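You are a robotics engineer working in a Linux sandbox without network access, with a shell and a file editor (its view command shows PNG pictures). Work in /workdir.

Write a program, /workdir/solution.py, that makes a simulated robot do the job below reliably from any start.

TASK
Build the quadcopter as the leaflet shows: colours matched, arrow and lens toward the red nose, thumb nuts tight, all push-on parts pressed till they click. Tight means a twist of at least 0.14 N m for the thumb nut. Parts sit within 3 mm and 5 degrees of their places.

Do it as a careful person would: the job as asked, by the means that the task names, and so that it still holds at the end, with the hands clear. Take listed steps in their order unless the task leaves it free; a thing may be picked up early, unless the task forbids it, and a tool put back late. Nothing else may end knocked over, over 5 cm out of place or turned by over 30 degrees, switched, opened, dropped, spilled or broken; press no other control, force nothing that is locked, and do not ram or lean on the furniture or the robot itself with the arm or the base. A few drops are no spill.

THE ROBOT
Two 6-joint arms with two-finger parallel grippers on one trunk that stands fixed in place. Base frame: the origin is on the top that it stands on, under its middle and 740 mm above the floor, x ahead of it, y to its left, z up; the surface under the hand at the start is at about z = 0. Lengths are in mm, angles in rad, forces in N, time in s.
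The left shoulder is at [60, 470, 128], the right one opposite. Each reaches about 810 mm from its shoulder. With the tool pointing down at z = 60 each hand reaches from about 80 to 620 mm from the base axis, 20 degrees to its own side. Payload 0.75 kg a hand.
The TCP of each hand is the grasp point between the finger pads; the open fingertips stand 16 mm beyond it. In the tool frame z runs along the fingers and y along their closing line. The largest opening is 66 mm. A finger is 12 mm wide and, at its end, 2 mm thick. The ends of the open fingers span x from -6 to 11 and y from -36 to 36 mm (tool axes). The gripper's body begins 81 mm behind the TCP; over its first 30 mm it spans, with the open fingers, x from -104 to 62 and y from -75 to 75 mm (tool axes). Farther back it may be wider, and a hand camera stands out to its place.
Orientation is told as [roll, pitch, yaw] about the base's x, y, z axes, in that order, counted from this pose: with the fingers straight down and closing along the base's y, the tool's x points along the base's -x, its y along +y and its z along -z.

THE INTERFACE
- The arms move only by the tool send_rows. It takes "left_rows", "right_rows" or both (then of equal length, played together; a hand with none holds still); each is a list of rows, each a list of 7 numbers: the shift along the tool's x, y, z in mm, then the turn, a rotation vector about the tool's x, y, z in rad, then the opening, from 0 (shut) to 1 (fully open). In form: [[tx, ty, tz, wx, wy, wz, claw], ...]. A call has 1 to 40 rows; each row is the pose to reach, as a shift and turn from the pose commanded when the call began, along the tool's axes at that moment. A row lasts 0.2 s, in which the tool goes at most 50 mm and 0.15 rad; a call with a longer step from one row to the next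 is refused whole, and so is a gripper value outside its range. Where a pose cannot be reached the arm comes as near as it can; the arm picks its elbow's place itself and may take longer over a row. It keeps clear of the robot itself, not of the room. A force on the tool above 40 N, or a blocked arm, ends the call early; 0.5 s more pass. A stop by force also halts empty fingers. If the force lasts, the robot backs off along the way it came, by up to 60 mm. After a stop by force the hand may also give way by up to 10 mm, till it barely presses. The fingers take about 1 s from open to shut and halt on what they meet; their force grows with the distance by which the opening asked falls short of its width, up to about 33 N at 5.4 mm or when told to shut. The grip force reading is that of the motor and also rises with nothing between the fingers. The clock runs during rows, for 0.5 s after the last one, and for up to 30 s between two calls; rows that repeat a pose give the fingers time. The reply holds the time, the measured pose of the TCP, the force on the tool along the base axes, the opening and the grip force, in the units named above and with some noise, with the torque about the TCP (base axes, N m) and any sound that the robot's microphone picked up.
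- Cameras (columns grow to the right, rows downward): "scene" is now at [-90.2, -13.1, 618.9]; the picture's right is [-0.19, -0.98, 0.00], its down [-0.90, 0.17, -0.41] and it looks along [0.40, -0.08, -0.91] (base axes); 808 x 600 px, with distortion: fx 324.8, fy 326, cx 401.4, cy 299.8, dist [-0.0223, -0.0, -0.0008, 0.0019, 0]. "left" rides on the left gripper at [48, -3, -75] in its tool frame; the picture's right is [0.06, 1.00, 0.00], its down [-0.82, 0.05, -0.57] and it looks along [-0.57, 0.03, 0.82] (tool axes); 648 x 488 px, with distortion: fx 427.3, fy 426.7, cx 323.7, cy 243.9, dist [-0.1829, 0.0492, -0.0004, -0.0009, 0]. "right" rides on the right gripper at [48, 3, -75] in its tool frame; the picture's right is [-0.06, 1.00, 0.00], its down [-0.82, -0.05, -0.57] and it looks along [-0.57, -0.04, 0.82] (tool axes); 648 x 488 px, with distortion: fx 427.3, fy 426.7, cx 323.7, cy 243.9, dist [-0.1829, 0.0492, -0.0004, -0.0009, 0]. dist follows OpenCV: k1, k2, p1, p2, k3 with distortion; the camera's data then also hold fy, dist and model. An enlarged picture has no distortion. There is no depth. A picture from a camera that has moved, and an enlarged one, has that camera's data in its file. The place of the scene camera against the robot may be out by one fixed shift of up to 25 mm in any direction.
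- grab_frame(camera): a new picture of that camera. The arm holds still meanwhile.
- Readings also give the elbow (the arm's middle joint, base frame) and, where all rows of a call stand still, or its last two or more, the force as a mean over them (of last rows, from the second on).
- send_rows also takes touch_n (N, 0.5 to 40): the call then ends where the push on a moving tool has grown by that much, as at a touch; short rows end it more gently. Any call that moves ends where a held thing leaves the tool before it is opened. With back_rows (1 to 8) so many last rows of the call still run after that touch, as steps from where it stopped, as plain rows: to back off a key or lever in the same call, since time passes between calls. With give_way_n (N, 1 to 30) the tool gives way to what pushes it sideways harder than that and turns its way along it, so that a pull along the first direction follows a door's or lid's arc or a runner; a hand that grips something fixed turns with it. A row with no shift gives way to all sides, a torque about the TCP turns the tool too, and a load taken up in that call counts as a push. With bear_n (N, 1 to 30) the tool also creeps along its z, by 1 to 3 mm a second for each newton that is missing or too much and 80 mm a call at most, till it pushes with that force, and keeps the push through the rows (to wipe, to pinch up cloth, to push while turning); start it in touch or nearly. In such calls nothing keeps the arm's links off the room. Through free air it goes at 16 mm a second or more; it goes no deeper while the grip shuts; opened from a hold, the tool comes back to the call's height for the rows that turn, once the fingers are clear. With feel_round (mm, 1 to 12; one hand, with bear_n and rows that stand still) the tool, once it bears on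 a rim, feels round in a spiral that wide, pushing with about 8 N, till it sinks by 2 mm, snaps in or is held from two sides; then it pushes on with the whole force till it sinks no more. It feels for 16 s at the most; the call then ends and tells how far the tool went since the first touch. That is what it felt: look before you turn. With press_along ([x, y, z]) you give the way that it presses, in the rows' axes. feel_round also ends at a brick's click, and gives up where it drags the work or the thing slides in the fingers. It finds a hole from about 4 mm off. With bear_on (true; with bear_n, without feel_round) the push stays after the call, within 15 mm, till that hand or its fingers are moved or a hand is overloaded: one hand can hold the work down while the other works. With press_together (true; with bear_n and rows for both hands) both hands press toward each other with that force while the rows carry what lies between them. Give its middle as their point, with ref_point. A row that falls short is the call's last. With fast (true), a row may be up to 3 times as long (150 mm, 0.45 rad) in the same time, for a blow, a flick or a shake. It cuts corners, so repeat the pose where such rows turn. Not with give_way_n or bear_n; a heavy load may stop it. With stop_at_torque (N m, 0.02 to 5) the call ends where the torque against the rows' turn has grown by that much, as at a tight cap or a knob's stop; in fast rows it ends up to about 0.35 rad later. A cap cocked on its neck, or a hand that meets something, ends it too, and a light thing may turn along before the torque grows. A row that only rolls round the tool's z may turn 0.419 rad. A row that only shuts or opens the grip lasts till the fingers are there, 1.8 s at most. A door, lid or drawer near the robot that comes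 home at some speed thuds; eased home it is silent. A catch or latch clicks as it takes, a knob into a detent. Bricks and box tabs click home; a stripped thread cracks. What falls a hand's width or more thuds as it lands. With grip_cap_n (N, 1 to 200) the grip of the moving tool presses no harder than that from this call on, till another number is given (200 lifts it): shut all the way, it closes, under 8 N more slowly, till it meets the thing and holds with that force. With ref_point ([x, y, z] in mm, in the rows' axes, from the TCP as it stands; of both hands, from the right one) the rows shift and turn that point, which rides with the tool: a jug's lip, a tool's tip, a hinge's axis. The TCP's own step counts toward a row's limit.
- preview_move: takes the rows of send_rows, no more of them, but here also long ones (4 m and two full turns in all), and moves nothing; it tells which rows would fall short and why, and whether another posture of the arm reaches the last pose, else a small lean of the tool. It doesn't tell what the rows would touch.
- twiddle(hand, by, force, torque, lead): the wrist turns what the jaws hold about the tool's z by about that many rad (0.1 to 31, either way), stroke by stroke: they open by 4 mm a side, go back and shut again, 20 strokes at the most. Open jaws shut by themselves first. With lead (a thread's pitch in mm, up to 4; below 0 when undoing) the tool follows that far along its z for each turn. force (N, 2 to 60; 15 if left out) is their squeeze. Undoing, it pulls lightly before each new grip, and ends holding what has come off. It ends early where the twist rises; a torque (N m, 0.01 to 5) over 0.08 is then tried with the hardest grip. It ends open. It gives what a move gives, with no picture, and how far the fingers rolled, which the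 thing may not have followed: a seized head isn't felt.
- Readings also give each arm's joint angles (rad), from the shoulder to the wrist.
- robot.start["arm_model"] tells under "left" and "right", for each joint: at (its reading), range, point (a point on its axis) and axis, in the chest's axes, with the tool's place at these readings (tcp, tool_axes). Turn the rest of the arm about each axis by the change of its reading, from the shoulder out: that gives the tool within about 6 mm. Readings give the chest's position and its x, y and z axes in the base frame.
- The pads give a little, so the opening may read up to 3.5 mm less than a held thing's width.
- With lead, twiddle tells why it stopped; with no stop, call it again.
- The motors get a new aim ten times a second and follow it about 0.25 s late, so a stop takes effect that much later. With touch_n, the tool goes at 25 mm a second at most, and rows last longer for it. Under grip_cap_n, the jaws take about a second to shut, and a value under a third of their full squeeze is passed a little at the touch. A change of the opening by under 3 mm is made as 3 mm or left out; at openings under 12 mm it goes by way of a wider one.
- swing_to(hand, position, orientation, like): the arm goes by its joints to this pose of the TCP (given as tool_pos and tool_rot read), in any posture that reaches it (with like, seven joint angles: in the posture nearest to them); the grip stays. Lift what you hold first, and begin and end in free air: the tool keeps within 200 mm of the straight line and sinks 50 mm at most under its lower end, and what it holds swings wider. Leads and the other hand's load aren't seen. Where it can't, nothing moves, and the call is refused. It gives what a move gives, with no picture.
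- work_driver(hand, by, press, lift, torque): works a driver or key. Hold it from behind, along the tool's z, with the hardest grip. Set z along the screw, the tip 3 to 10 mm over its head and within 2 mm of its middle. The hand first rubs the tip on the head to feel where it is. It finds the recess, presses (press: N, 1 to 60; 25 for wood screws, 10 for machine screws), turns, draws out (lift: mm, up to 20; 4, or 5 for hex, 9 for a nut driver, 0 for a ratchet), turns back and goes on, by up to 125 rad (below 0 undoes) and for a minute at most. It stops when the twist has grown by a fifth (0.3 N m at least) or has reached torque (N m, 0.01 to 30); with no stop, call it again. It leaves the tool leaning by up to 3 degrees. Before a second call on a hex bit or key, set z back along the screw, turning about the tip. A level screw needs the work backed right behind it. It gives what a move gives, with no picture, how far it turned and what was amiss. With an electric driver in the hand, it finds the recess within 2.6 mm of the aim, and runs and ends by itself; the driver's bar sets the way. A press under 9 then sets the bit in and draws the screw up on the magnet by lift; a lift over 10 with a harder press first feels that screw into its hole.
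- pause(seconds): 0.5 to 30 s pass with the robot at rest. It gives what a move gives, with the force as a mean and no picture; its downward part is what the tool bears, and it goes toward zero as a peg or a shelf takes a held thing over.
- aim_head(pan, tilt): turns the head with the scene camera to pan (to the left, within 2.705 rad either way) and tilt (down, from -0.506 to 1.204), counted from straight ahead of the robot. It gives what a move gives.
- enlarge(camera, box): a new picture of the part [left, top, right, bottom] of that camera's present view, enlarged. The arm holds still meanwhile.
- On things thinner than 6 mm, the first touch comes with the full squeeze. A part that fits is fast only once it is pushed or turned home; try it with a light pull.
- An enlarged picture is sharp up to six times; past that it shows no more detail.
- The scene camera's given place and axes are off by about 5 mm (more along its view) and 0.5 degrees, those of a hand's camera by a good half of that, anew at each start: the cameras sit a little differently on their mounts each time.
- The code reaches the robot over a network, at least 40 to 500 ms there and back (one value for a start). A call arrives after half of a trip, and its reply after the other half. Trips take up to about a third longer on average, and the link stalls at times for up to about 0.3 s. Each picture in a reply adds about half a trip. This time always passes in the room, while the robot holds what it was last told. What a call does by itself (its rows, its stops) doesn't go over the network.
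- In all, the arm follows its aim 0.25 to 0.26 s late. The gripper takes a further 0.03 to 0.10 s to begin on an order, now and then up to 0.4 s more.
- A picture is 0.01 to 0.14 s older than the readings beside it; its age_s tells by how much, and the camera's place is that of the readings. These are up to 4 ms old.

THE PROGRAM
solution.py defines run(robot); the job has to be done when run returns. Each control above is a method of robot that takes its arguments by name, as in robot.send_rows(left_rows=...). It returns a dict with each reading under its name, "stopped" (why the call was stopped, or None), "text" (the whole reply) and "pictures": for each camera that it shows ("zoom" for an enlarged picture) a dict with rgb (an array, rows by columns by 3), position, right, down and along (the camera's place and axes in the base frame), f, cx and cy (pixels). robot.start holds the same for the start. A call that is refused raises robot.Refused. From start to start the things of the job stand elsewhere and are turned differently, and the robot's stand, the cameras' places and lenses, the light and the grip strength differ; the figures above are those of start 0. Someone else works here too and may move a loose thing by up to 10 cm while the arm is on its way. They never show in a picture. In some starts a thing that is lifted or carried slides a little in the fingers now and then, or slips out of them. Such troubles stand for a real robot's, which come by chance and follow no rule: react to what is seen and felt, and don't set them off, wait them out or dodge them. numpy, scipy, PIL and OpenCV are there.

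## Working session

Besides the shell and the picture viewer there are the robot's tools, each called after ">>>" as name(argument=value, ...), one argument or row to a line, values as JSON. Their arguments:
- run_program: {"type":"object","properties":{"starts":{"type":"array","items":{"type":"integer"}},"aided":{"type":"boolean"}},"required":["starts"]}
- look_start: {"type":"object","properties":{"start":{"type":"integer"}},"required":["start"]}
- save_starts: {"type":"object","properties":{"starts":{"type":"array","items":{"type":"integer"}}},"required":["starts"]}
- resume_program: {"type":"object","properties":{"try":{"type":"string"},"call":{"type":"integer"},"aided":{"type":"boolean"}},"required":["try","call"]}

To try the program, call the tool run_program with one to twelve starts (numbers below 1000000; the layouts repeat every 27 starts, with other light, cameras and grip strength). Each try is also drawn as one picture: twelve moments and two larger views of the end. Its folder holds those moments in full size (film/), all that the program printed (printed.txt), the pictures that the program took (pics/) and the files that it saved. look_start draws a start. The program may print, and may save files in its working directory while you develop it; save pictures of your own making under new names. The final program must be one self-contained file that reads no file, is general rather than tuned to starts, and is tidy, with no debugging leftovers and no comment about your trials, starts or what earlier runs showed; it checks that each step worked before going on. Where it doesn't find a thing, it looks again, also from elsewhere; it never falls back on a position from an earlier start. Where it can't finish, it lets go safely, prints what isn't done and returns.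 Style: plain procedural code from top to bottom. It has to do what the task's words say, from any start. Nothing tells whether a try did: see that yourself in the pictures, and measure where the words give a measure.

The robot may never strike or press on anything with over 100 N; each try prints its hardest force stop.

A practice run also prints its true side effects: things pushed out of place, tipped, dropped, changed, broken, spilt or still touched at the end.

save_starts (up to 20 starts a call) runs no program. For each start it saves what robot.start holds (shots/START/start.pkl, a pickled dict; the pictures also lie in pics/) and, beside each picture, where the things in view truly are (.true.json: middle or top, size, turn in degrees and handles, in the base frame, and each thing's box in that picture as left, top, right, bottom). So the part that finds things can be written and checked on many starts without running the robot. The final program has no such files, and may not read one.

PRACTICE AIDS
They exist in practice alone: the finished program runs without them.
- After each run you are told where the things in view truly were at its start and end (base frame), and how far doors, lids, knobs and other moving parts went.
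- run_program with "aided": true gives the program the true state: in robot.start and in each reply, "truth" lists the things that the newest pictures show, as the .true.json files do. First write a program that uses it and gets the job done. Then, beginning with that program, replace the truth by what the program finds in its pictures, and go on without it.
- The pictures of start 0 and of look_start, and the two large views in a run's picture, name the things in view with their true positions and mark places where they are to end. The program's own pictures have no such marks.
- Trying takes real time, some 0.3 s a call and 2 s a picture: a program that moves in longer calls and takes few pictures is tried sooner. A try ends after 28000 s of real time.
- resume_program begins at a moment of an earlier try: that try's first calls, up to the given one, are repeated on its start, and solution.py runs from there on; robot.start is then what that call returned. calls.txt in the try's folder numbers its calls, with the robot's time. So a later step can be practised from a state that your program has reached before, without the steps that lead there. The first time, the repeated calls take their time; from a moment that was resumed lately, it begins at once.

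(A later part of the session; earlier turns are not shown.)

```bash
cd /workdir/dev; sed -n 520,1020p src.py
```

```text
def scan(shot, part, poses, reach):
    """Tries the poses, each shifted by up to reach mm; gives (score, pose) pairs, the best first."""
    pic, camera = shot["pics"][0], shot["camera"]
    centres = np.array([apply(pose, part["middle"]) for pose in poses])
    centre = centres.mean(0)
    along = unit(centre - camera[:3, 3])
    right = unit(np.cross(camera[:3, 1], along))
    view = shift(camera[:3, 3])
    view[:3, :3] = np.c_[right, np.cross(along, right), along]
    distance = norm(centre - camera[:3, 3])
    grain = max(part["radius"] / 22, 0.7 * distance / pic["f"])
    half = int((1.15 * part["radius"] + norm(centres - centre, axis=1).max()) / grain) + 4
    slack = int(reach / grain) + 1
    rows, cols = np.mgrid[-half - slack:half + slack + 1, -half - slack:half + slack + 1] * grain
    rays = np.dstack([cols, rows, distance + 0 * rows]) @ (camera[:3, :3].T @ view[:3, :3]).T
    rays = np.clip(rays[..., :2] / np.maximum(rays[..., 2:], 1), -1.3, 1.3)
    pixels = to_pixels(pic, rays).astype(np.float32)
    rgb = cv2.remap(pic["rgb"], pixels, None, cv2.INTER_LINEAR) * pic["gain"]
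    known = 1 - cv2.remap(shot["hidden"], pixels, None, cv2.INTER_LINEAR, borderValue=1)
    colours = [s["colour"] for s in part["solids"]]
    maps = {c: m * known for c, m in colour_maps(rgb, {*colours, "mat"}).items()}
    to_view, results = inv(view), []

    def lens(points):
        seen = apply(to_view, points)
        return seen[:, :2] / seen[:, 2:] * distance / grain + half

    for pose in poses:
        placed = [apply(pose, s["points"]) for s in part["solids"]]
        canvas = silhouette([(p, p[:, 2].max()) for p in placed], lens, (2 * half + 1,) * 2)
        inside = (canvas >= 0).astype(np.float32)
        masks = {c: np.isin(canvas, [i for i, name in enumerate(colours) if name == c]).astype(np.float32)
                 for c in set(colours)}
        masks["mat"] = cv2.dilate(inside, np.ones((7, 7))) - inside
        weights = {c: np.sqrt(m.sum()) * (c != "vague") for c, m in masks.items()}
        score = sum(cv2.matchTemplate(maps[c], masks[c], cv2.TM_CCORR) / weight
                    for c, weight in weights.items() if weight) / sum(weights.values())
        row, col = np.unravel_index(score.argmax(), score.shape)
        ray = view[:3, :3] @ ((col - slack) * grain, (row - slack) * grain, distance)
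        moved = camera[:3, 3] + ray * (centre[2] - camera[2, 3]) / ray[2] - centre
        results.append((float(score.max()), shift(moved) @ pose))
    return sorted(results, key=lambda result: -result[0])


def all_turns(part, spot, rest):
    """The part resting over the spot, turned every way that looks different."""
    period = SYMMETRY.get(part["kind"], 2 * PI) if rest[2, 2] ** 2 > 0.8 else 2 * PI
    return [shift(spot[0], spot[1]) @ turn(0, 0, yaw) @ rest for yaw in np.arange(0, period + 0.01, PI / 12)[:-1 if period else 1]]


def blobs(shot, colour):
    """Patches of a colour that lie on the mat: their places on the table and their areas."""
    pic, camera = shot["pics"][0], shot["camera"]
    small = cv2.resize(pic["rgb"], None, fx=0.5, fy=0.5, interpolation=cv2.INTER_AREA) * pic["gain"]
    free = shot["hidden"][::2, ::2] == 0
    if "mat" not in shot:
        shot["mat"] = (likeness(small, "mat") > 0.5) & free
    mask = ((colour_maps(small, [colour])[colour] > 0) & free).astype(np.uint8)
    count, labels, stats, middles = cv2.connectedComponentsWithStats(cv2.morphologyEx(mask, cv2.MORPH_CLOSE, np.ones((3, 3))))
    found = []
    for k in np.flatnonzero(stats[1:, 4] > 5) + 1:
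        ray = np.r_[to_rays(pic, middles[k] * 2 + 0.5)[0], 1]
        way = camera[:3, :3] @ ray
        depth = (12 - camera[2, 3]) / min(way[2], -0.01)
        spot, area = camera[:3, 3] + way * depth, stats[k, 4] * (2 * depth / pic["f"]) ** 2
        if -60 < spot[0] < 760 and abs(spot[1]) < 760 and 50 < area < 15000:
            blob = (labels == k).astype(np.uint8)
            around = (cv2.dilate(blob, np.ones((3, 3)), iterations=int(4 * pic["f"] / depth) + 1) > blob) & free
            if shot["mat"][around].sum() > 0.25 * around.sum():
                found.append((spot, area))
    return found


# the area in mm2 that a part shows of the colour it is looked for by
AREAS = dict(body=(300, 1800), arm=(250, 3000), deck=(1500, 15000), nut=(50, 700), controller=(200, 1600),
             canopy=(500, 4000), battery=(400, 3500), camera=(150, 1400), antenna=(80, 1200), propeller=(200, 2200))


def sightings(shot, part):
    """Everything in the picture that looks like the part: (score, pose) pairs, the best first."""
    low, high = AREAS[part["kind"]]
    found = []
    for spot, area in blobs(shot, part["colour"]):
        if low < area < high:
            anchor = apply(part["rest"], (52, 0, 0)) * (1, 1, 0) if part["kind"] == "body" else np.zeros(3)
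            poses = [pose for rest in part["rests"] for pose in all_turns(part, spot, shift(-anchor) @ rest)]
            found.append(scan(shot, part, poses, 0.5 * part["radius"] + 4)[0])
    found.sort(key=lambda result: -result[0])
    return [(score, pose) for k, (score, pose) in enumerate(found)
            if all(norm(apply(pose, part["middle"]) - apply(other, part["middle"])) > 15 for _, other in found[:k])]


# ---------------------------------------------------------------- the map

# An arm's error terms, with their usual values and spreads: six joint offsets, the sag of four joints,
# the fingers' place on the wrist, the stand's place, and a remainder that holds near one posture only.
ERROR_USUAL = np.r_[0, 0.003, 0, 0, 0, 0, 0, 0.001, 0.02, 0, -0.6, 0, -0.4, 0, 0, 0, 0, 1.3, 0, 0, np.zeros(6)]
ERROR_SPREAD = np.r_[0.012, 0.008, 0.006, 0.035, 0.028, 0.02, 0.001, 0.001, 0.04, 0.005,
                     0.4, 0.3, 1.2, 0.003, 0.003, 5, 2.5, 1.2, 0.003, 0.007, [0.6] * 3, [0.003] * 3]
TERMS = dict(left=np.arange(26), right=np.arange(26, 52))


def tool_reading(w, hand):
    pose = shift(w["reply"][hand + "_tool_pos"])
    pose[:3, :3] = Rotation.from_euler("xyz", w["reply"][hand + "_tool_rot"]).as_matrix()
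    return pose @ FINGERS_DOWN


def joint_reading(w, hand):
    return joints_for(hand, tool_reading(w, hand))


def fading(w, hand, joints):
    return np.exp(-norm((joints - w["looked"][hand]) * (1, 1, 1, 1, 1, 0.3)) / 0.7)


def true_tool(w, hand, joints=None):
    """Where the tool truly is when the joints read so."""
    joints = joint_reading(w, hand) if joints is None else joints
    terms = w["error"][TERMS[hand]]
    sag = np.r_[0, terms[6:10] * weight_levers(hand, joints)[1:5], 0]
    tool = links(hand, joints + terms[:6] + sag)[6] @ nudged(np.eye(4), np.r_[terms[10:15], 0])
    stand = lever(tool[:3, 3] - SHOULDER[hand])[:, :5]
    return nudged(tool, stand @ terms[15:20] + fading(w, hand, joints) * terms[20:])


def error_slopes(hand, joints):
    """How the true tool pose changes with each error term."""
    slopes, tool = jacobian(hand, joints), links(hand, joints)[6]
    return np.c_[slopes, (slopes * weight_levers(hand, joints))[:, 1:5], np.kron(np.eye(2), tool[:3, :3])[:, :5],
                 lever(tool[:3, 3] - SHOULDER[hand])[:, :5], np.eye(6)]


def reading_for(w, hand, tool):
    """What the arm reads when the tool is truly there."""
    reading = tool
    for _ in range(4):
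        joints = joints_for(hand, reading)
        reading = tool @ inv(true_tool(w, hand, joints)) @ links(hand, joints)[6]
    return reading


def doubt(w, part, spread):
    """Loosens the map's hold on a part by this spread (mm, rad)."""
    w["cov"][part["slot"], part["slot"]] += np.square(spread)


def put_on_map(w, part, pose, spread=(50, 50, 0.15, 0.003, 0.003, 0.5)):
    """Enters a part as resting on the table about there."""
    part["rest"] = max(part["rests"], key=lambda rest: rest[2, :3] @ pose[2, :3])
    middle = apply(pose, part["middle"])
    flat = turn(0, 0, yaw_of(pose @ inv(part["rest"]))) @ part["rest"]
    part["pose"] = shift((middle - apply(flat, part["middle"])) * (1, 1, 0)) @ flat
    w["cov"][part["slot"]] = w["cov"][:, part["slot"]] = 0
    doubt(w, part, spread)


def lying(w, *but):
    """The parts known to lie on the table, the drone among them."""
    return [part for part in w["parts"] if part["pose"] is not None and not any(part is other for other in but)]


def surprise(w, shot, part, seen):
    """A sighting's departure from the map, the slopes of that departure, and its covariance."""
    slopes = np.zeros((6, len(w["cov"])))
    slopes[:, part["slot"]] = np.eye(6)
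    slopes[:, TERMS[shot["hand"]]] = (-lever(part["pose"][:3, 3] - shot["tool"][:3, 3])
                                      @ error_slopes(shot["hand"], shot["joints"]))
    return gap(part["pose"], seen), slopes, slopes @ w["cov"] @ slopes.T


def learn(w, shot, part, seen, information):
    """Folds a sighting into the map and the arm's error terms, unless it fits neither."""
    sight = apply(seen, part["middle"]) - shot["camera"][:3, 3]
    noise = np.diag(np.square([0.1] * 3 + [0.002 + 0.1 / part["radius"]] * 3))
    noise[:3, :3] += np.outer(sight, sight) * (0.002 + 0.1 / part["radius"]) ** 2
    miss, slopes, cov = surprise(w, shot, part, seen)
    weight = np.linalg.solve(np.eye(6) + information @ (noise + cov), information)
    if miss @ weight @ miss > 60:
        return False
    gain = w["cov"] @ slopes.T @ weight / max(1, miss @ weight @ miss / 15)
    step = gain @ miss
    w["cov"] = w["cov"] - gain @ slopes @ w["cov"]
    w["cov"] = (w["cov"] + w["cov"].T) / 2
    w["error"] += step[:len(w["error"])]
    for other in lying(w):
        other["pose"] = nudged(other["pose"], step[other["slot"]])
    shot["tool"] = true_tool(w, shot["hand"], shot["joints"])
    shot["camera"] = shot["tool"] @ w["mount"][shot["hand"]]
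    return True


# ---------------------------------------------------------------- looking

def camera_pose(raw):
    pose = shift(raw["position"])
    pose[:3, :3] = Rotation.from_matrix(np.array([raw["right"], raw["down"], raw["along"]]).T).as_matrix()
    return pose


def find_mount(w, hand, raw):
    """The camera's true place on the tool, from the fingers in its picture; None if they aren't made out."""
    given = inv(camera_pose(raw)) @ tool_reading(w, hand)
    tool, quality, _, _ = fit([picture(raw)], np.eye(4), fingers(w["reply"][hand + "_opening"], "black"), given,
                              [3, 3, 3, 0.004, 0.004, 0.004], reaches=(40, 25, 14, 6, 3))
    return inv(tool), quality


def take_shot(w, hand, zoom_on=None, span=45.0):
    """A picture by the hand's camera and, if a point is given, an enlarged one of the span around it."""
    joints = joint_reading(w, hand)
    fade, remainder = fading(w, hand, joints), TERMS[hand][20:]
    w["error"][remainder] *= fade
    w["cov"][remainder] *= fade
    w["cov"][:, remainder] *= fade
    w["cov"][remainder, remainder] += (1.02 - fade ** 2) * ERROR_SPREAD[20:] ** 2
    w["looked"][hand] = joints
    tool = true_tool(w, hand)
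    pic = picture(w["robot"].grab_frame(camera=hand)["pictures"][hand])
    jaws = fingers(w["reply"][hand + "_opening"])
    shot = dict(hand=hand, joints=joints, tool=tool, camera=tool @ w["mount"][hand], pics=[pic], jaws=jaws)
    back, held = inv(w["mount"][hand]), w["held"][hand]
    shot["hidden"] = hidden_pixels(pic, [(jaws, back)] + ([(held["solids"], back @ held["grip"])] if held else []))
    if zoom_on is not None:
        seen = apply(inv(shot["camera"]), zoom_on)
        size = np.array(pic["rgb"].shape[1::-1])
        half = size * min(0.5, span * pic["f"] / seen[2] / size[1])
        middle = np.clip(to_pixels(pic, seen[:2] / seen[2]), half, size - half)
        box = [int(edge) for edge in (*(middle - half), *(middle + half))]
        shot["pics"].append(dict(picture(w["robot"].enlarge(camera=hand, box=box)["pictures"]["zoom"]), gain=pic["gain"]))
    return shot


def in_the_way(w, shot, part, pose):
    """The things that may hide the part at this pose or stand behind it, as (solids, pose) pairs."""
    things = [(shot["jaws"], shot["tool"])]
    held = w["held"][shot["hand"]]
    if held is not None and held is not part:
        things.append((held["solids"], shot["tool"] @ held["grip"]))
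    return things + [(other["solids"], other["pose"]) for other in lying(w, part)
                     if norm(other["pose"][:2, 3] - pose[:2, 3]) < other["radius"] + part["radius"] + 40]


def in_view(shot, point, margin=15):
    seen = apply(inv(shot["camera"]), point)
    if seen[2] < 20 or norm(seen[:2]) > 1.2 * seen[2]:
        return False
    col, row = to_pixels(shot["pics"][0], seen[:2] / seen[2])
    return in_frame(shot["pics"][0], np.array([col, row]), margin) and not shot["hidden"][int(row), int(col)]


def refine(w, shot, part, pose, spread=(8, 8, 5, 0.04, 0.04, 0.12)):
    """Fits a part's outline, starting from this pose; gives the pose, the fit's quality and its information."""
    others = in_the_way(w, shot, part, pose)
    courses = [(10, 5, 3)] + [(30, 20, 14, 8, 5, 3)] * (part is w["body"])
    found, quality, count, information = max((fit(shot["pics"][:1], shot["camera"], part["solids"], pose, spread, others, reaches)
                                              for reaches in courses), key=lambda result: result[1])
    if len(shot["pics"]) > 1:
        found, quality, count, information = fit(shot["pics"], shot["camera"], part["solids"], found, spread, others,
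                                                 (6, 4), prior=pose)
    return found, quality * min(1, count / 20), information


def observe(w, shot, part, reach=0.0):
    """Checks that a part lies where the map has it, give or take reach mm, and improves the map by it."""
    pose = part["pose"]
    if reach:
        score, pose = scan(shot, part, [pose], reach)[0]
        if score < 0.25:
            return False
    spread = np.hypot(3 * np.sqrt(np.diag(surprise(w, shot, part, pose)[2])), [2 + reach / 3] * 3 + [0.02] * 3)
    pose, quality, information = refine(w, shot, part, pose, spread)
    say('  observe', name_of(part), quality, deg(gap(part["pose"], pose)))  #D
    return quality > (0.22 if part is w["body"] else 0.35) and learn(w, shot, part, pose, information)


def best_match(w, shot, part, poses, reach, favoured=None):
    """Of these poses, each shifted by up to reach mm, the one that looks most like the part: merit, pose, information.

    A match that is turned like the favoured pose wins a close call.
    """
    results, matches = scan(shot, part, poses, reach), []
    for k, (score, pose) in enumerate(results):
        if len(matches) < 4 and score > 0.8 * results[0][0] and all(norm(gap(pose, other)[3:]) > 0.5 for _, other in results[:k]):
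            closer = [nudged(pose, np.r_[0, 0, 0, 0, 0, yaw]) for yaw in (-0.13, -0.065, 0, 0.065, 0.13)]
            score, pose = scan(shot, part, closer, 0.15 * part["radius"] + 2)[0]
            pose, quality, information = refine(w, shot, part, pose)
            as_expected = favoured is not None and norm(gap(pose, favoured)[3:]) < 0.3
            matches.append((score * quality * (1.2 if as_expected else 1), pose, information))
    say('  match', name_of(part), [(round(m[0], 2), int(np.degrees(yaw_of(m[1])))) for m in matches])  #D
    return max(matches, key=lambda match: match[0], default=(0.0, None, None))


def alike(part, other):
    return (part["kind"], part["colour"]) == (other["kind"], other["colour"])


def nearest_look(part, pose):
    """Of the poses in which the part looks as it does in this one, that nearest to its pose on the map."""
    period = SYMMETRY.get(part["kind"], 2 * PI)
    twist = yaw_of(inv(pose) @ part["pose"])
    return pose @ turn(0, 0, twist - wrapped(twist, period) if period else twist)


def part_of_another(part, pose, others):
    """Whether what looks like this part is rather a piece of a larger one."""
    return any(other["radius"] > part["radius"]
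               and depth_in(other["solids"], apply(inv(other["pose"]) @ pose, [part["middle"]])) > -6 for other in others)


def blot_out(shot, part):
    """Hides a part that is accounted for, so that its neighbours stand out by themselves."""
    for s in part["solids"]:
        seen = apply(inv(shot["camera"]) @ part["pose"], s["points"])
        pixels = to_pixels(shot["pics"][0], np.clip(seen[:, :2] / np.maximum(seen[:, 2:], 1), -1.3, 1.3))
        hull = cv2.convexHull(pixels.round().astype(np.int32))
        cv2.fillConvexPoly(shot["hidden"], hull, 1)
        cv2.polylines(shot["hidden"], [hull], True, 1, 3)


def likely_sightings(shot, part):
    """The sightings of a part that its outline bears out: (merit, pose in the camera, information), the best first."""
    found = []
    for score, pose in sightings(shot, part):
        if score > 0.3:
            pose, quality, _, information = fit(shot["pics"][:1], shot["camera"], part["solids"], pose,
                                                [15, 15, 15, 0.08, 0.08, 0.2], [(shot["jaws"], shot["tool"])], (10, 5, 3))
            if score * quality > (0.33 if part["kind"] == "nut" else 0.24):
                found.append((score * quality, inv(shot["camera"]) @ pose, information))
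    return sorted(found, key=lambda sighting: -sighting[0])


def take_stock(w, shot):
    """Enters all that a picture shows of the loose parts into the map, the largest first."""
    loose = sorted((part for part in w["parts"] if part["place"] == "table" and not part.get("built")),
                   key=lambda part: -part["radius"])
    matched = []
    if w["body"].get("built"):
        blot_out(shot, w["body"])
    for sample in [part for k, part in enumerate(loose) if not any(alike(part, other) for other in loose[:k])]:
        for merit, seen, information in likely_sightings(shot, sample):
            pose = shot["camera"] @ seen
            twins = [part for part in loose if alike(part, sample) and not any(part is other for other in matched)]
            if not twins or part_of_another(sample, pose, lying(w)):
                continue
            part = min(twins, key=lambda twin: np.inf if twin["pose"] is None else norm(twin["pose"][:2, 3] - pose[:2, 3]))
            if part["pose"] is None or not learn(w, shot, part, nearest_look(part, pose), information):
                if part["pose"] is None or norm(middle_of(part) - apply(pose, part["middle"])) > 18:
                    part = min(twins, key=lambda twin: twin["merit"])
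                if merit < part["merit"]:
                    continue
                put_on_map(w, part, pose)
                learn(w, shot, part, pose, information)
            part["merit"] = max(part["merit"], merit)
            matched.append(part)
            blot_out(shot, part)
    for part in lying(w):
        if part_of_another(part, part["pose"], matched) and not part.get("built"):
            part.update(pose=None, merit=0.0)


def new_world(robot):
    """All that is known at the start."""
    parts = [new_part(kind, colour) for kind, colour, count in KIT for _ in range(count)]
    for k, part in enumerate(parts):
        part["slot"] = 52 + 6 * k + np.arange(6)
    w = dict(robot=robot, reply=robot.start, parts=parts, body=parts[0], error=np.tile(ERROR_USUAL, 2),
             cov=np.diag(np.r_[ERROR_SPREAD, ERROR_SPREAD, np.zeros(6 * len(parts))] ** 2))
    w["body"]["bare"] = w["body"]["solids"]
    w["aim"] = {hand: tool_reading(w, hand) for hand in HANDS}
    w["looked"] = {hand: joint_reading(w, hand) for hand in HANDS}
    w["mount"] = {hand: find_mount(w, hand, robot.start["pictures"][hand])[0] for hand in HANDS}
    w["lens"] = {hand: picture(robot.start["pictures"][hand]) for hand in HANDS}
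    w["claw"], w["held"] = dict.fromkeys(HANDS, 1.0), dict.fromkeys(HANDS)
    w.update(surveyed=False, site=None, snaps=0)
    w["free"] = np.zeros(LEAFLET_GRID.shape[:2], np.uint8)
    return w


# ---------------------------------------------------------------- moving

FULL_OPENING, TRAVEL_HEIGHT = 66.0, 150.0
JOINT_STIFFNESS = np.array([43.0, 265.0, 227.0, 10.4, 37.0, 10.4])
TIP = np.array([3.5, 0.0, 16.0])


class Setback(Exception):
    """A step did not go as it should."""


def play(hand, joints):
    """By how much each joint trails its command: the middle and half the width of its friction band."""
    load = weight_levers(hand, joints)[1]
    return np.array([0, 10 - 5 * load, 2, 0, -5, 0]) / 1000, np.array([1.6, 4 + 1.65 * abs(load), 6, 3, 3.5, 1.6]) / 1000


def trailing(hand, joints, aims):
    """What the joints will read after these commands."""
    for aim in aims:
        wanted = joints_for(hand, aim)
        middle, half = play(hand, wanted)
        joints = np.clip(joints, wanted - middle - half, wanted - middle + half)
    return joints


def take_reply(w, hand, reply, reset):
    """Keeps a reply; reset tells that the robot has set its command to where the hand is."""
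    w["reply"] = reply
    w["snaps"] += "snap" in reply["text"]
    if reset:
        joints = joint_reading(w, hand)
        w["aim"][hand] = links(hand, joints + play(hand, joints)[0])[6]
    return reply


def send(w, hand, aims, opening=None, free=True, **options):
    """Sends the commanded poses as rows and tells whether they all ran; free: nothing should be in the way."""
    if opening is not None:
        w["claw"][hand] = float(np.clip(opening / FULL_OPENING, 0, 1))
    expected, back = trailing(hand, joint_reading(w, hand), aims), inv(w["aim"][hand])
    rows = [[*(back @ aim)[:3, 3].tolist(), *turn_of(back @ aim).tolist(), w["claw"][hand]] for aim in aims]
    reply = w["robot"].send_rows(**{hand + "_rows": rows}, **options)
    cut = bool(reply["stopped"]) or "out of reach" in reply["text"]
    w["aim"][hand] = aims[-1]
    take_reply(w, hand, reply, cut)
    if free and not cut:
        off = joint_reading(w, hand) - expected
        trust = 0.9 if norm(gap(inv(back), aims[-1])[:3]) > 20 else 0.5 / max(1, norm(jacobian(hand, expected)[:3] @ off) / 2.5)
        w["aim"][hand] = links(hand, joints_for(hand, aims[-1]) + trust * off)[6]
    dbg_reply(w, hand, reply, expected)  #D
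    if w["held"][hand] and w["claw"][hand] == 0 and ("left the tool" in reply["text"] or reply[hand + "_opening"] < 3):
        raise Setback(f"the {name_of(w['held'][hand])} slipped out of the fingers")
    return not cut


def set_jaws(w, hand, opening, **options):
    return send(w, hand, [w["aim"][hand]] * 2, opening, free=False, **options)


def leg(hand, start, end, straight):
    """Poses after start up to end, a row's step apart: along a straight line, or else joint by joint."""
    first, last, step = joints_for(hand, start), joints_for(hand, end), gap(start, end)
    for count in range(1, 200):
        poses = [nudged(start, step * t) if straight else links(hand, first + (last - first) * t)[6]
                 for t in np.linspace(0, 1, count + 1)]
        steps = np.array([gap(a, b) for a, b in zip(poses, poses[1:])])
        if norm(steps[:, :3], axis=1).max() < 42 and norm(steps[:, 3:], axis=1).max() < 0.13:
            break
    return poses[1:]


def follow(w, hand, aims, opening=None):
    for first in range(0, len(aims), 20):
        batch = aims[first:first + 20]
        if not send(w, hand, batch + batch[-1:], opening):
            raise Setback(f"the {hand} arm's move was cut short")


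def aim_to_reach(w, hand, goal, joints):
    """The command that brings the joints from these readings to the tool's goal."""
    wanted = joints_for(hand, reading_for(w, hand, goal))
    middle, half = play(hand, wanted)
    return links(hand, wanted + middle + half * np.clip((wanted - joints) / 0.002, -1, 1))[6]


def move_to(w, hand, goal, opening=None):
    """A short straight move to a true pose of the tool."""
    follow(w, hand, leg(hand, w["aim"][hand], aim_to_reach(w, hand, goal, joint_reading(w, hand)), True), opening)


def shifts_to(w, hand, point, places, twist=(0, 0, 0)):
    """Commands that turn the tool by twist and take its point through the places, friction allowed for."""
    aim, joints, aims = nudged(w["aim"][hand], np.r_[0, 0, 0, twist]), joint_reading(w, hand), []
    for place in places:
        tool, slopes = true_tool(w, hand, joints), jacobian(hand, joints)
        wanted = joints_for(hand, aim)
        middle, half = play(hand, wanted)
        to_joints, to_point = inv(jacobian(hand, wanted))[:, :3], (lever(tool[:3, :3] @ point) @ slopes)[:3]
        way, step = place - apply(tool, point), np.zeros(3)
        for _ in range(150):
            lag = wanted + to_joints @ step - middle - joints
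            step += 0.3 * (way - to_point @ (lag - np.clip(lag, -half, half)))
        aim = shift(step * min(1, 45 / max(norm(step), 1e-6))) @ aim
        joints = trailing(hand, joints, [aim])
        aims.append(aim)
    return aims


def step_to(w, hand, point, place, free=True, twist=(0, 0, 0)):
    """One small step of the tool's point toward a place; gives what is left of the way."""
    if not send(w, hand, shifts_to(w, hand, point, [place], twist) * 2, free=free):
        raise Setback(f"the {hand} hand met something")
    return place - apply(true_tool(w, hand), point)


def steer(w, hand, point, goal, tolerance, stride=4.0):
    """Brings the tool to the goal in strides, and then its point sideways to within the tolerance."""
    start, place = apply(true_tool(w, hand), point), apply(goal, point)
    count, held_up = int(np.ceil(norm(place - start) / stride + 0.01)), 0
    for k in range(1, count + 8):
        twist = gap(true_tool(w, hand), goal)[3:]
```

```bash
cd /workdir/dev; sed -n 1020,1540p src.py
```

```text
        twist = gap(true_tool(w, hand), goal)[3:]
        twist *= min(1, 0.06 / max(norm(twist), 1e-6)) * (norm(twist) > 0.007 and k <= count + 2)
        share = np.minimum(k / count * np.array([1.5, 1.5, 1]), 1)
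        miss = step_to(w, hand, point, start + (place - start) * share, twist=twist)
        note('   miss', miss)  #D
        held_up = held_up + 1 if miss[2] < -2.2 and w["reply"][hand + "_wrist_force"][2] > 4 else 0
        if held_up > 2 or miss[2] < -7 and held_up or miss[2] < -12:
            raise Setback(f"the {hand} hand is held up")
        if k >= count and norm(miss * (1, 1, 0.4)) < tolerance * (1 + 0.1 * (k - count)):
            break
    return miss


def sink(w, hand, point, way, stride=2.0):
    """Moves the tool's point by way without correcting, so that what it meets can guide it."""
    start = apply(true_tool(w, hand), point)
    shares = np.linspace(0, 1, int(np.clip(norm(way) / stride, 1, 30)) + 2)[1:]
    aims = shifts_to(w, hand, point, start + shares[:, None] * way)
    return send(w, hand, aims + aims[-1:], free=False)


def pressing(w, hand, point, force):
    """The command under which the tool, held up at its point where it is, presses down with this force."""
    joints = joint_reading(w, hand)
    levers = -(lever(tool_reading(w, hand)[:3, :3] @ point) @ jacobian(hand, joints))[2] / 1000
    middle, half = play(hand, joints)
    return links(hand, joints + middle + levers * force / JOINT_STIFFNESS + half * np.clip(levers * force, -1, 1))[6]


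def press(w, hand, point, force):
    """Goes over gently to pressing straight down with the force; none lets go of the push."""
    start, step = w["aim"][hand], gap(w["aim"][hand], pressing(w, hand, point, force))
    aims = [nudged(start, step * share) for share in np.linspace(0, 1, int(norm(step[:3]) / 4) + 3)[1:]]
    return send(w, hand, aims + aims[-1:] * 2, free=False)


def wrist_of(hand, tool):
    return tool[:3, 3] - WRIST_TO_TCP * tool[:3, 2] - SHOULDER[hand]


def within_reach(hand, tool, span=596.0):
    """The tool drawn toward the shoulder as far as the arm's length demands."""
    wrist = wrist_of(hand, tool)
    excess = norm(wrist[:2]) - np.sqrt(span ** 2 - wrist[2] ** 2)
    return shift(-max(excess, 0) * level(wrist)) @ tool


def lifted(hand, tool):
    return within_reach(hand, shift(0, 0, max(TRAVEL_HEIGHT - tool[2, 3], 0)) @ tool)


def in_the_clear(hand, tool):
    """The nearest pose where the hand can swing and roll clear of the pole, the leaflet and its own base."""
    x, y, _ = wrist_of(hand, tool)
    waist, reach = np.arctan2(y, x), np.hypot(x, y)
    around = shift(SHOULDER[hand])
    return (around @ turn(0, 0, np.clip(waist, -1.2, 1.2)) @ shift(np.clip(reach, 240, 420) - reach)
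            @ turn(0, 0, -waist) @ inv(around) @ tool)


def travel(w, hand, goal, opening=None):
    """Takes the tool up, across and down to a true pose."""
    start, end = w["aim"][hand], reading_for(w, hand, goal)
    stops = [start, lifted(hand, start), lifted(hand, end)]
    if norm(gap(start, end) * (1, 1, 0, 200, 200, 200)) > 90:
        stops[2:2] = [in_the_clear(hand, stop) for stop in stops[1:]]
    aims = [aim for k, (a, b) in enumerate(zip(stops, stops[1:])) if norm(a - b) > 0.01 for aim in leg(hand, a, b, k == 0)]
    last = aim_to_reach(w, hand, goal, joints_for(hand, stops[-1]))
    follow(w, hand, aims + leg(hand, stops[-1], last, True), opening)


def station(hand, inward, reach, height, tilt=0.0, roll=0.0):
    """A pose by the waist's turn toward the middle, the distance from the shoulder and the lean outward."""
    side = 1 if hand == "right" else -1
    return (shift(*SHOULDER[hand][:2]) @ turn(0, 0, side * inward) @ shift(reach, 0, height) @ turn(0, -tilt, 0)
            @ FINGERS_DOWN @ turn(0, 0, -side * roll))


def bend_elbow(w, hand):
    """Draws in an arm that is stretched so far that rows could fold its elbow the wrong way."""
    if w["reply"][hand + "_joint angles"][3] < 0.45:
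        goal = station(hand, 0.6, 330, 260)
        waist, shoulder, elbow, _, wrist, _ = joints_for(hand, goal).tolist()
        take_reply(w, hand, w["robot"].swing_to(hand=hand, position=goal[:3, 3].tolist(), orientation=[0.0, 0.0, waist],
                                                like=[-waist, shoulder, 0.0, elbow, 0.0, wrist, 0.0]), True)
        say('swung', w["reply"][hand + "_joint angles"])  #D


def park(w, hand):
    goal = station(hand, 0, 280, 260)
    if tool_reading(w, hand)[2, 3] > 230 and norm(tool_reading(w, hand)[:3, 3] - goal[:3, 3]) > 50:
        follow(w, hand, leg(hand, w["aim"][hand], goal, False))
    elif norm(tool_reading(w, hand)[:3, 3] - goal[:3, 3]) > 50:
        travel(w, hand, goal)


def make_room_for(w, hand):
    park(w, HANDS[1 - HANDS.index(hand)])


# ---------------------------------------------------------------- planning

CELL, CORNER_OF_MAP, MAP_SIZE = 2.0, np.array([-160.0, -840.0]), (840, 500)
LEAFLET_GRID = np.stack(np.meshgrid(np.arange(400, 700, 6.0), np.arange(-360, 361, 6.0), 0.0), -1)[:, :, 0]
LEAFLET_HEIGHT, LEAFLET_LEAN = 270.0, 0.42
POLE, ROOM = (20.0, 0.0), 14.0
# per kind: where the fingertips go (x, z), the width between them, and the turns of the hand that will do
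ROUND = np.arange(12) * PI / 6
GRIPS = dict(body=(0, 2, 59.6, (0, PI)), arm=(17.8, 1.5, 18.1, (0, PI)), deck=(4, 4.8, 35.7, (0, PI)),
             nut=(0, 5, 19.6, ROUND), controller=(0, 6.5, 30, ROUND[::3]), canopy=(0, 5, 42, ROUND[::3]),
             battery=(0, 13, 30, (0, PI)), camera=(0, 8, 20, (0, PI)), antenna=(0, 37, 13.7, ROUND),
             propeller=(0, 3, 14.9, (0, PI, 0.35, -0.35, PI + 0.35, PI - 0.35)))


def note_free_mat(w, shot):
    """Marks the mat that a picture shows at the back of the table; the leaflet stands on the rest."""
    seen = apply(inv(shot["camera"]), LEAFLET_GRID)
    rays = np.clip(seen[..., :2] / np.maximum(seen[..., 2:], 1), -1.3, 1.3)
    pixels = (to_pixels(shot["pics"][0], rays) / 2).astype(np.float32)
    w["free"] |= cv2.remap(shot["mat"].astype(np.uint8), pixels, None, cv2.INTER_NEAREST)


def cells(points):
    return np.clip(np.round((points[..., :2] - CORNER_OF_MAP) / CELL), 0, np.array(MAP_SIZE[::-1]) - 1).astype(np.int32)


def height_maps(w, *but):
    """The heights of all that stands on the table, widened by a small, a middling and a large margin."""
    heights = np.zeros(MAP_SIZE, np.float32)
    shapes = [apply(part["pose"], s["points"]) for part in lying(w, *but) for s in part["solids"]]
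    shapes += [drum(56, 0, 30, *POLE), drum(34, 0, 900, *POLE)]
    shapes += [drum(r, 0, z, *SHOULDER[hand][:2]) for hand in HANDS for r, z in ((104, 25), (70, 200))]
    for points in sorted(shapes, key=lambda points: points[:, 2].max()):
        cv2.fillConvexPoly(heights, cv2.convexHull(cells(points)), float(points[:, 2].max()))
    covered = 1 - cv2.morphologyEx(w["free"], cv2.MORPH_OPEN, np.ones((3, 3)))
    covered = cv2.morphologyEx(covered, cv2.MORPH_OPEN, np.ones((25, 9)))
    covered[:, 36::-1] = np.cumprod(covered[:, 36::-1], 1)
    covered *= covered[:, [36]]
    col, row = cells(LEAFLET_GRID).transpose(2, 0, 1)
    leaflet = np.zeros_like(heights)
    leaflet[row, col] = np.minimum(np.cumsum(covered, 1) * 6 / LEAFLET_LEAN, LEAFLET_HEIGHT) * covered
    heights = np.maximum(heights, cv2.dilate(leaflet, np.ones((11, 11))))
    return np.array([cv2.dilate(heights, cv2.getStructuringElement(cv2.MORPH_ELLIPSE, (n, n))) for n in (3, 7, 15)])


def hand_points(opening):
    """Points on the fingers, and on the rail, camera block and wrist as they sweep on the approach, in the tool's frame."""
    grid = np.mgrid[0:1:4j, 0:1:2j, 0:1:12j].reshape(3, -1).T
    low, high = np.array([(-1, 0, 16), (9.5, 2, 16)]), np.array([(-28, 0, -60), (24, 50, -60)])
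    across = np.c_[grid[:, :2], np.zeros(len(grid))]
    tip, root = (ends[0] + across * (ends[1] - ends[0]) for ends in (low, high))
    finger = tip + (root - tip) * grid[:, 2:] ** 1.5 + (0, opening / 2, 0)
    boxes = [np.mgrid[x0:x1:6j, -y:y:7j, z0:z1:3j].reshape(3, -1).T
             for x0, x1, y, z0, z1 in ((-34, 34, 78, -62, -185), (-104, -34, 26, -70, -195), (34, 62, 24, -70, -175),
                                       (-35, 35, 35, -160, -305))]
    return np.vstack([finger, finger * (1, -1, 1), *boxes])


def strain(hand, tool):
    """What a pose costs the arm: nothing in the middle of its range, infinitely much beyond it."""
    wrist, joints = wrist_of(hand, tool), joints_for(hand, tool)
    room, reach = np.minimum(joints - JOINT_LOW, JOINT_HIGH - joints), norm(wrist[:2])
    to_pole = POLE - SHOULDER[hand][:2]
    past_pole = norm(to_pole - wrist[:2] * np.clip(to_pole @ wrist[:2] / reach ** 2, 0, 1))
    if norm(wrist) > 594 or room.min() < 0.12 or joints[4] < 0.3 or abs(joints[3]) > 2 or reach < 178 or past_pole < 90:
        return np.inf
    return ((max(norm(wrist) - 520, 0) / 50) ** 2 + (max(230 - reach, 0) / 30) ** 2 + (max(130 - past_pole, 0) / 20) ** 2
            + max(0.4 - room.min(), 0) * 4)


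def crowding(maps, points):
    """What it costs that the points come near other things."""
    col, row = cells(points).T
    touching, close, near = (maps[:, row, col] > points[:, 2]).any(1)
    return np.inf if touching or points[:, 2].min() < 0.4 else 3 * close + 0.7 * near


def is_upright(pose):
    return pose[2, 2] > 0.9


def holds(part, pose, loose):
    """The ways to take a part: (cost, the tool's pose in the part's frame); loose ones do for carrying only."""
    x, z, width, yaws = GRIPS[part["kind"]]
    cants, found = (0, 0.14, -0.14, 0.28, -0.28) if loose else (0,), []
    if not is_upright(pose):
        for cost, lean in [(0, -0.79), (0.1, -0.92), (0.1, -0.66)] + [(1, -1.6), (1.5, -1.3), (1.5, -1.9), (3, -2.2)] * loose:
            for yaw, cant in product((0, PI), cants):
                found.append((cost + 10 * abs(cant),
                              shift(x, 0, 41) @ turn(0, 0, cant) @ turn(0, lean, 0) @ turn(0, 0, yaw) @ FINGERS_DOWN @ shift(2 * UP - TIP)))
        return found
    leans = (0, 0.17, -0.17, 0.35, -0.35, 0.55, -0.55)[:7 if loose else 1 if part["kind"] == "nut" else 5]
    for yaw, lean, cant in product(yaws, leans, cants):
        rise = 5 * abs(lean) + (width / 2 + 8) * abs(cant)
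        height = max(z, 1.5 + rise) if loose else z + rise
        cost = 12 * lean ** 2 + 2 * abs(lean) + 25 * abs(cant) + (part["kind"] == "propeller") * abs(np.sin(yaw))
        if height + (width / 2) * abs(cant) < min(top_of(part), 9 if part["kind"] in ("arm", "deck", "body") else 99) - 1:
            found.append((cost, shift(x, 0, height) @ turn(0, 0, yaw) @ turn(cant, lean, 0) @ FINGERS_DOWN @ shift(-TIP)))
    return found


def clear_opening(part):
    return min(GRIPS[part["kind"]][2] + 13, FULL_OPENING)


def pose_cost(maps, hand, tool, points):
    cost = strain(hand, tool)
    return cost + crowding(maps, apply(tool, points)) if cost < np.inf else cost


def takings(maps, part, pose, loose):
    """The feasible ways to take a part at this pose: (cost, hand, hold), the cheapest first."""
    points, ways = hand_points(clear_opening(part)), []
    for cost, hold in holds(part, pose, loose):
        for hand in HANDS:
            tried = sum(hand == other and norm(gap(hold, failed)[3:]) < 0.1 for other, failed in part["failed"])
            ways.append((cost + 2 * tried + pose_cost(maps, hand, pose @ hold, points), hand, hold))
    return sorted((way for way in ways if way[0] < np.inf), key=lambda way: way[0])


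def carryings(maps, part, ways, goals):
    """Each of these takings with each goal that it can bring the part to: (cost, hand, hold, goal)."""
    points = hand_points(GRIPS[part["kind"]][2] + 5)
    plans = [(cost + pose_cost(maps, hand, goal @ hold, points), hand, hold, goal) for cost, hand, hold in ways for goal in goals]
    return sorted((plan for plan in plans if plan[0] < np.inf), key=lambda plan: plan[0])


def direct_plans(maps, part, pose, goals):
    """The ways to bring a part from this pose straight to one of its seats."""
    return carryings(maps, part, takings(maps, part, pose, False)[:16], goals) if is_upright(pose) else []


def least_cost(maps, part, goals, hands=HANDS):
    """What it costs at best to put the part on its seat, if it could be held in any way."""
    plans = carryings(maps, part, [(cost, hand, hold) for cost, hold in holds(part, np.eye(4), False) for hand in hands], goals[:4])
    return plans[0][0] if plans else np.inf


def seats(kind, corner):
    """The poses in the body's frame that a part of this kind may end in."""
    if kind in TRAYS:
        seat = shift(TRAYS[kind], 0, DECK_TOP)
    elif kind == "deck":
        seat = shift(0, 0, DECK_TOP - 4)
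    else:
        x, z = dict(arm=(0, 8), nut=(0, DECK_TOP), propeller=(MOTOR_REACH, 36.2))[kind]
        seat = CORNERS[corner] @ shift(STUD_CIRCLE + x, 0, z)
    yaws = dict(nut=ROUND, antenna=ROUND, propeller=ROUND, canopy=ROUND[::3], battery=(0, PI)).get(kind, (0,))
    return [seat @ turn(0, 0, yaw) for yaw in yaws]


def stretch(hand, places):
    """A rough cost of working at these places."""
    reach = norm(np.asarray(places)[..., :2] - SHOULDER[hand][:2], axis=-1)
    return (np.maximum(reach - 470, 0) / 60) ** 2 + (np.maximum(250 - reach, 0) / 40) ** 2


def footprint(site, points):
    """How far the points on the table lie outside the finished drone at this site."""
    x, y = np.abs(apply(inv(site), points)[..., :2]).T
    along = np.clip((x + y) / 2, 0, 78)
    return np.minimum(np.hypot(x - along, y - along) - 14, np.hypot(np.maximum(x - 72, 0), y) - 26)


def corners_of(part):
    return apply(part["pose"], np.vstack([s["points"][::3] for s in part["solids"]]))


def apart(part, other):
    return norm(corners_of(part)[:, None, :2] - corners_of(other)[None, :, :2], axis=2).min()


def clearance(site, kind, points, extra):
    """The room between the points and the drone at this site, which may swing round a little as its nuts come tight."""
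    margin = 20 + extra * (1 + (kind == "propeller"))
    return np.minimum(footprint(site, points), footprint(site @ turn(0, 0, -0.018 * extra), points)) - margin


def on_site(site, part, extra=0.0):
    return clearance(site, part["kind"], corners_of(part), extra).min() < 0


def site_cost(site):
    """How awkward the drone is to work on there."""
    motors = np.array([apply(site @ corner, (STUD_CIRCLE + MOTOR_REACH, 0, 0)) for corner in CORNERS])
    studs = np.array([apply(site @ corner, (STUD_CIRCLE, 0, 0)) for corner in CORNERS])
    places = np.vstack([motors, studs, apply(site, [(x, 0, 0) for x in set(TRAYS.values())])])
    near_pole = np.maximum(np.repeat([135, 170, 135], 4) - norm(places[:, :2] - POLE, axis=1), 0) / 15
    either = np.minimum(*(stretch(hand, places) for hand in HANDS))
    return (near_pole ** 2).sum() + either.sum() + 0.25 * sum(stretch(hand, places).sum() for hand in HANDS)


def choose_site(w):
    """The place to build the drone: in reach of both hands and with little to clear away."""
    sites = [w["body"]["pose"]] + [shift(x, y) @ turn(0, 0, yaw) for x in range(190, 261, 14) for y in range(-45, 46, 15)
                                   for yaw in np.arange(24) * PI / 12]
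    costs = np.array([site_cost(site) for site in sites]) - 1.5 * (np.arange(len(sites)) == 0)
    return sites[min(np.argsort(costs)[:200],
                     key=lambda k: costs[k] + 1.2 * sum(on_site(sites[k], part, ROOM) for part in lying(w, w["body"])))]


def free_spots(w, maps, part, start, hands, onward):
    """A few roomy spots on the table for one of the hands to lay the part on; onward: each hand's cost at the seat."""
    spots = np.mgrid[110:470:20, -400:401:20, 0:1].reshape(3, -1).T.astype(float)
    col, row = cells(spots).T
    room = cv2.distanceTransform((maps[0] == 0).astype(np.uint8), cv2.DIST_L2, 3)[row, col] * CELL
    site = w["body"]["pose"] if w["body"].get("built") else w["site"]
    room = np.minimum(room, clearance(site, part["kind"], spots, ROOM) + 10) - min(part["radius"], 60)
    cost = (np.min([stretch(hand, spots) for hand in hands], 0) + np.maximum(35 - room, 0) ** 2 / 200
            + np.min([2 * stretch(hand, spots) + min(onward[hand], 99) for hand in HANDS], 0)
            + norm(spots - start, axis=1) / 600 + np.where(room < 10, np.inf, 0))
    chosen = []
    while len(chosen) < 5 and cost.min() < np.inf:
        chosen.append(spots[cost.argmin()])
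        cost[norm(spots - chosen[-1], axis=1) < 50] = np.inf
    return chosen


def layings(part, spot):
    """The part on the spot, turned various ways: upright, and also as it lay if that was otherwise."""
    rests = part["rests"][:1] + [part["rest"]] * (not is_upright(part["rest"]))
    return [shift(spot) @ turn(0, 0, yaw) @ rest for rest in rests for yaw in np.arange(8) * PI / 4]


def onward_cost(maps, part, pose, goals):
    """What it will cost to bring a part on from this pose to its seat."""
    plans = direct_plans(maps, part, pose, goals) if is_upright(pose) else takings(maps, part, pose, False)
    return (plans[0][0] if plans else 40) + 15 * (not is_upright(pose))


def relay_plans(w, maps, part, goals):
    """The ways to lay a part down elsewhere, with what the rest of its way would cost added."""
    ways, plans = takings(maps, part, part["pose"], True), []
    ways = ways[:8] + [way for way in ways[8:] if abs(way[2][2, 2]) < 0.97][:12]
    onward = {hand: least_cost(maps, part, goals, [hand]) for hand in HANDS}
    for spot in free_spots(w, maps, part, part["pose"][:3, 3], {hand for _, hand, _ in ways}, onward) if ways else []:
        for pose in layings(part, spot):
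            for cost, *plan in carryings(maps, part, ways, [pose])[:1]:
                plans.append((cost + onward_cost(maps, part, pose, goals), *plan))
    return sorted(plans, key=lambda plan: plan[0])


# ---------------------------------------------------------------- looking for parts

# waist's turn toward the middle, distance from the shoulder, lean outward
LOOKOUTS = [(-0.26, 420, 0.61), (0.44, 420, 0.61), (1.08, 430, 0.61), (1.36, 270, 0.61), (0.61, 260, 0.52), (-0.17, 260, 0.52)]


def lose(part, where):
    """Takes a part off the map, to be looked for from there outward."""
    part.update(place="table", pose=None, merit=0.0, last=where, sought=False)


def find_drone(w, shot):
    """Looks for the partly built drone around its last place."""
    body = w["body"]
    merit, pose, information = best_match(w, shot, body, all_turns(body, body["last"], body["rest"]), 140)
    if merit > 0.14:
        put_on_map(w, body, pose)
        learn(w, shot, body, pose, information)


def look_out(w, hand, goal):
    make_room_for(w, hand)
    if tool_reading(w, hand)[2, 3] < 230:
        park(w, hand)
    follow(w, hand, leg(hand, w["aim"][hand], goal, False), FULL_OPENING)
    shot = take_shot(w, hand)
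    if w["body"].get("built") and w["body"]["pose"] is None:
        find_drone(w, shot)
    if not w["body"].get("built") or w["body"]["pose"] is not None:
        take_stock(w, shot)
    dbg_pic(shot, 'lookout', [(p["solids"], p["pose"]) for p in lying(w)])  #D
    return shot


def lookouts(w, scatter=0.0):
    """The poses from which the free hands overlook the table; scatter varies them."""
    return [(hand, station(hand, inward + 0.08 * a, reach + 25 * b, 330 - 40 * abs(a), tilt, 2.85))
            for hand in HANDS if not w["held"][hand] for inward, reach, tilt in LOOKOUTS
            for a, b in [scatter * np.random.uniform(-1, 1, 2)]]


def survey(w):
    """Maps the whole table."""
    for hand in HANDS:
        bend_elbow(w, hand)
    for hand, goal in lookouts(w):
        note_free_mat(w, look_out(w, hand, goal))
    w["surveyed"] = True
    say('missing', [name_of(p) for p in w["parts"] if p["pose"] is None]); checkpoint(w, 'survey')  #D


def search(w, part):
    """Looks for a part that is not on the map, first near its last place; failing that, it may be on its seat."""
    part["sought"] = True
    for hand, goal in sorted(lookouts(w, 1.0), key=lambda lookout: norm(lookout[1][:2, 3] - part["last"][:2])):
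        look_out(w, hand, goal)
        if part["pose"] is not None:
            return
    if "ideal" in part and on_seat(w, part["kind"], part["corner"]) is None:
        part.update(place="drone", seat=part["ideal"])
        rebuild_drone(w)
    raise Setback(f"the {name_of(part)} is not to be seen on the table")


def overlook(w, hand, part, tool):
    """A pose drawn back from the tool's at a part, and aside where there is room, so that the camera sees all of it."""
    back = within_reach(hand, tool @ shift(0, 0, -75))
    aside = within_reach(hand, shift(min(0.6 * part["radius"], 50) * level(tool[:3, 0])) @ back, 590)
    return aside if pose_cost(height_maps(w), hand, aside, hand_points(FULL_OPENING)) < 4 else back


def look_at(w, hand, part):
    return take_shot(w, hand, middle_of(part), part["radius"] + 14)


def confirm(w, shot, part):
    """Makes sure from nearby that a part lies as the map has it; else corrects the map and gives up the move."""
    where, raised = middle_of(part), part["pose"][2, 3] > part["rest"][2, 3] + 3
    merit, pose = 1.0, part["pose"]
    if not raised and not part.get("built"):
        merit, pose, information = best_match(w, shot, part, all_turns(part, where, part["rest"]), 25, part["pose"])
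    if merit > 0.15:
        pose = nearest_look(part, pose) if is_upright(pose) else pose
        if norm(apply(pose, part["middle"]) - where) > 14 or abs(wrapped(yaw_of(pose @ inv(part["pose"])))) > 0.3:
            put_on_map(w, part, pose)
            learn(w, shot, part, pose, information)
            raise Setback(f"the {name_of(part)} lies otherwise than it did")
        if raised:
            observe(w, shot, w["body"])
        else:
            doubt(w, part, [3, 3, 0, 0, 0, 0.05])
        if observe(w, shot, part, 0 if raised else 15):
            return
    lose(part, where)
    if part is not w["body"]:
        take_stock(w, shot)
    raise Setback(f"the {name_of(part)} is not where it was")


# ---------------------------------------------------------------- handling

def squared(part, grip):
    """The grip as the flat fingers allow it: the gripped faces parallel to them and midway between them."""
    x, z = GRIPS[part["kind"]][:2]
    across = grip[:3, :3] @ part["across"]
    pinch = apply(grip, (x, 0, z))
    return shift(pinch * (1, 0, 1)) @ turn(np.cross(across, (0, 1, 0))) @ shift(-pinch) @ grip


def fit_grip(w, shot, part, least):
    """Measures how the held part sits in the fingers, also if it has slid or tipped there.

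    Against a poor background the grip is left as it was, so long as it shows with the least quality asked.
    """
    others, results = in_the_way(w, shot, part, shot["tool"]), []
    spread = [4, 0.3, 4, 0.005, 0.12, 0.08 if part["kind"] == "propeller" else 0.005]
    for slide, tip in product((0, 5, 10), (0, 0.2, -0.2, 0.5, -0.5)):
        pose = shot["tool"] @ shift(TIP) @ turn(0, tip, 0) @ shift(slide * UP - TIP) @ squared(part, part["grip"])
        found = fit(shot["pics"][:1], shot["camera"], part["solids"], pose, spread, others, (20, 10, 5), shot["tool"])[0]
        found, quality, count, _ = fit(shot["pics"], shot["camera"], part["solids"], found, spread, others, (8, 4), shot["tool"], pose)
        grip = inv(shot["tool"]) @ found
        change = gap(part["grip"] @ shift(part["middle"]), grip @ shift(part["middle"]))
        unlikely = max(norm(change[:3]) + 25 * norm(change[3:]) - 3, 0)
        results.append((quality * min(1, count / 20) / (1 + 0.025 * unlikely), grip))
        if results[0][0] > 0.45:
            break
    merit, grip = max(results, key=lambda result: result[0])
    say('grip', name_of(part), 'q', merit, len(results), 'change', deg(gap(part["grip"], grip)), 'open', w["reply"][shot["hand"] + "_opening"])  #D
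    if len(results) > 1: dump(w, shot, 'grip')  #D
    if merit > 0.3:
        part["grip"] = grip
    elif results[0][0] < least:
        raise Setback(f"the {name_of(part)} is not made out in the fingers")


def gripping(w, hand, kind):
    return -4.5 < w["reply"][hand + "_opening"] - GRIPS[kind][2] < 2.5


def pick(w, hand, part, hold):
    """Takes a part and lifts it."""
    make_room_for(w, hand)
    part["failed"].append((hand, hold))
    travel(w, hand, overlook(w, hand, part, part["pose"] @ hold), FULL_OPENING)
    shot = look_at(w, hand, part)
    dbg_pic(shot, 'look1', [(part["solids"], part["pose"])])  #D
    confirm(w, shot, part)
    for other in lying(w, part):
        if norm(middle_of(other) - middle_of(part)) < 130 and in_view(shot, middle_of(other)):
            observe(w, shot, other, 0 if other is w["body"] else 10)
    clear = 8 + min(16 - apply(inv(hold), part["solids"][0]["points"])[:, 2].min(), 22) if is_upright(part["pose"]) else 22
    move_to(w, hand, part["pose"] @ hold @ shift(0, 0, -clear - 14), clear_opening(part))
    move_to(w, hand, part["pose"] @ hold @ shift(0, 0, -clear))
    shot = look_at(w, hand, part)
    dbg_pic(shot, 'look2', [(part["solids"], part["pose"])])  #D
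    if not observe(w, shot, part):
        raise Setback(f"the {name_of(part)} is not where it was")
    steer(w, hand, TIP, part["pose"] @ hold, 0.9, 5)
    set_jaws(w, hand, 0)
    say('closed', w["reply"][hand + "_opening"], w["reply"][hand + "_grasp_force"], deg(gap(true_tool(w, hand), part["pose"] @ hold)))  #D
    if not gripping(w, hand, part["kind"]):
        raise Setback(f"the fingers missed the {name_of(part)}")
    tool = true_tool(w, hand)
    part["across"] = level(hold[:3, 1])
    part["grip"] = squared(part, inv(tool) @ part["pose"])
    part.update(pose=None, place="hand")
    w["held"][hand] = part
    move_to(w, hand, within_reach(hand, shift(0, 0, 45) @ tool))
    shot = take_shot(w, hand, apply(true_tool(w, hand) @ part["grip"], part["middle"]), part["radius"] + 8)
    dbg_pic(shot, 'held', [(part["solids"], shot["tool"] @ part["grip"])])  #D
    fit_grip(w, shot, part, 0.15)


def let_go(w, hand, rise):
    """Opens the fingers a little and draws them back."""
    w["held"][hand] = None
    if w["claw"][hand] == 0:
        set_jaws(w, hand, w["reply"][hand + "_opening"] + 8)
    tool = true_tool(w, hand)
```

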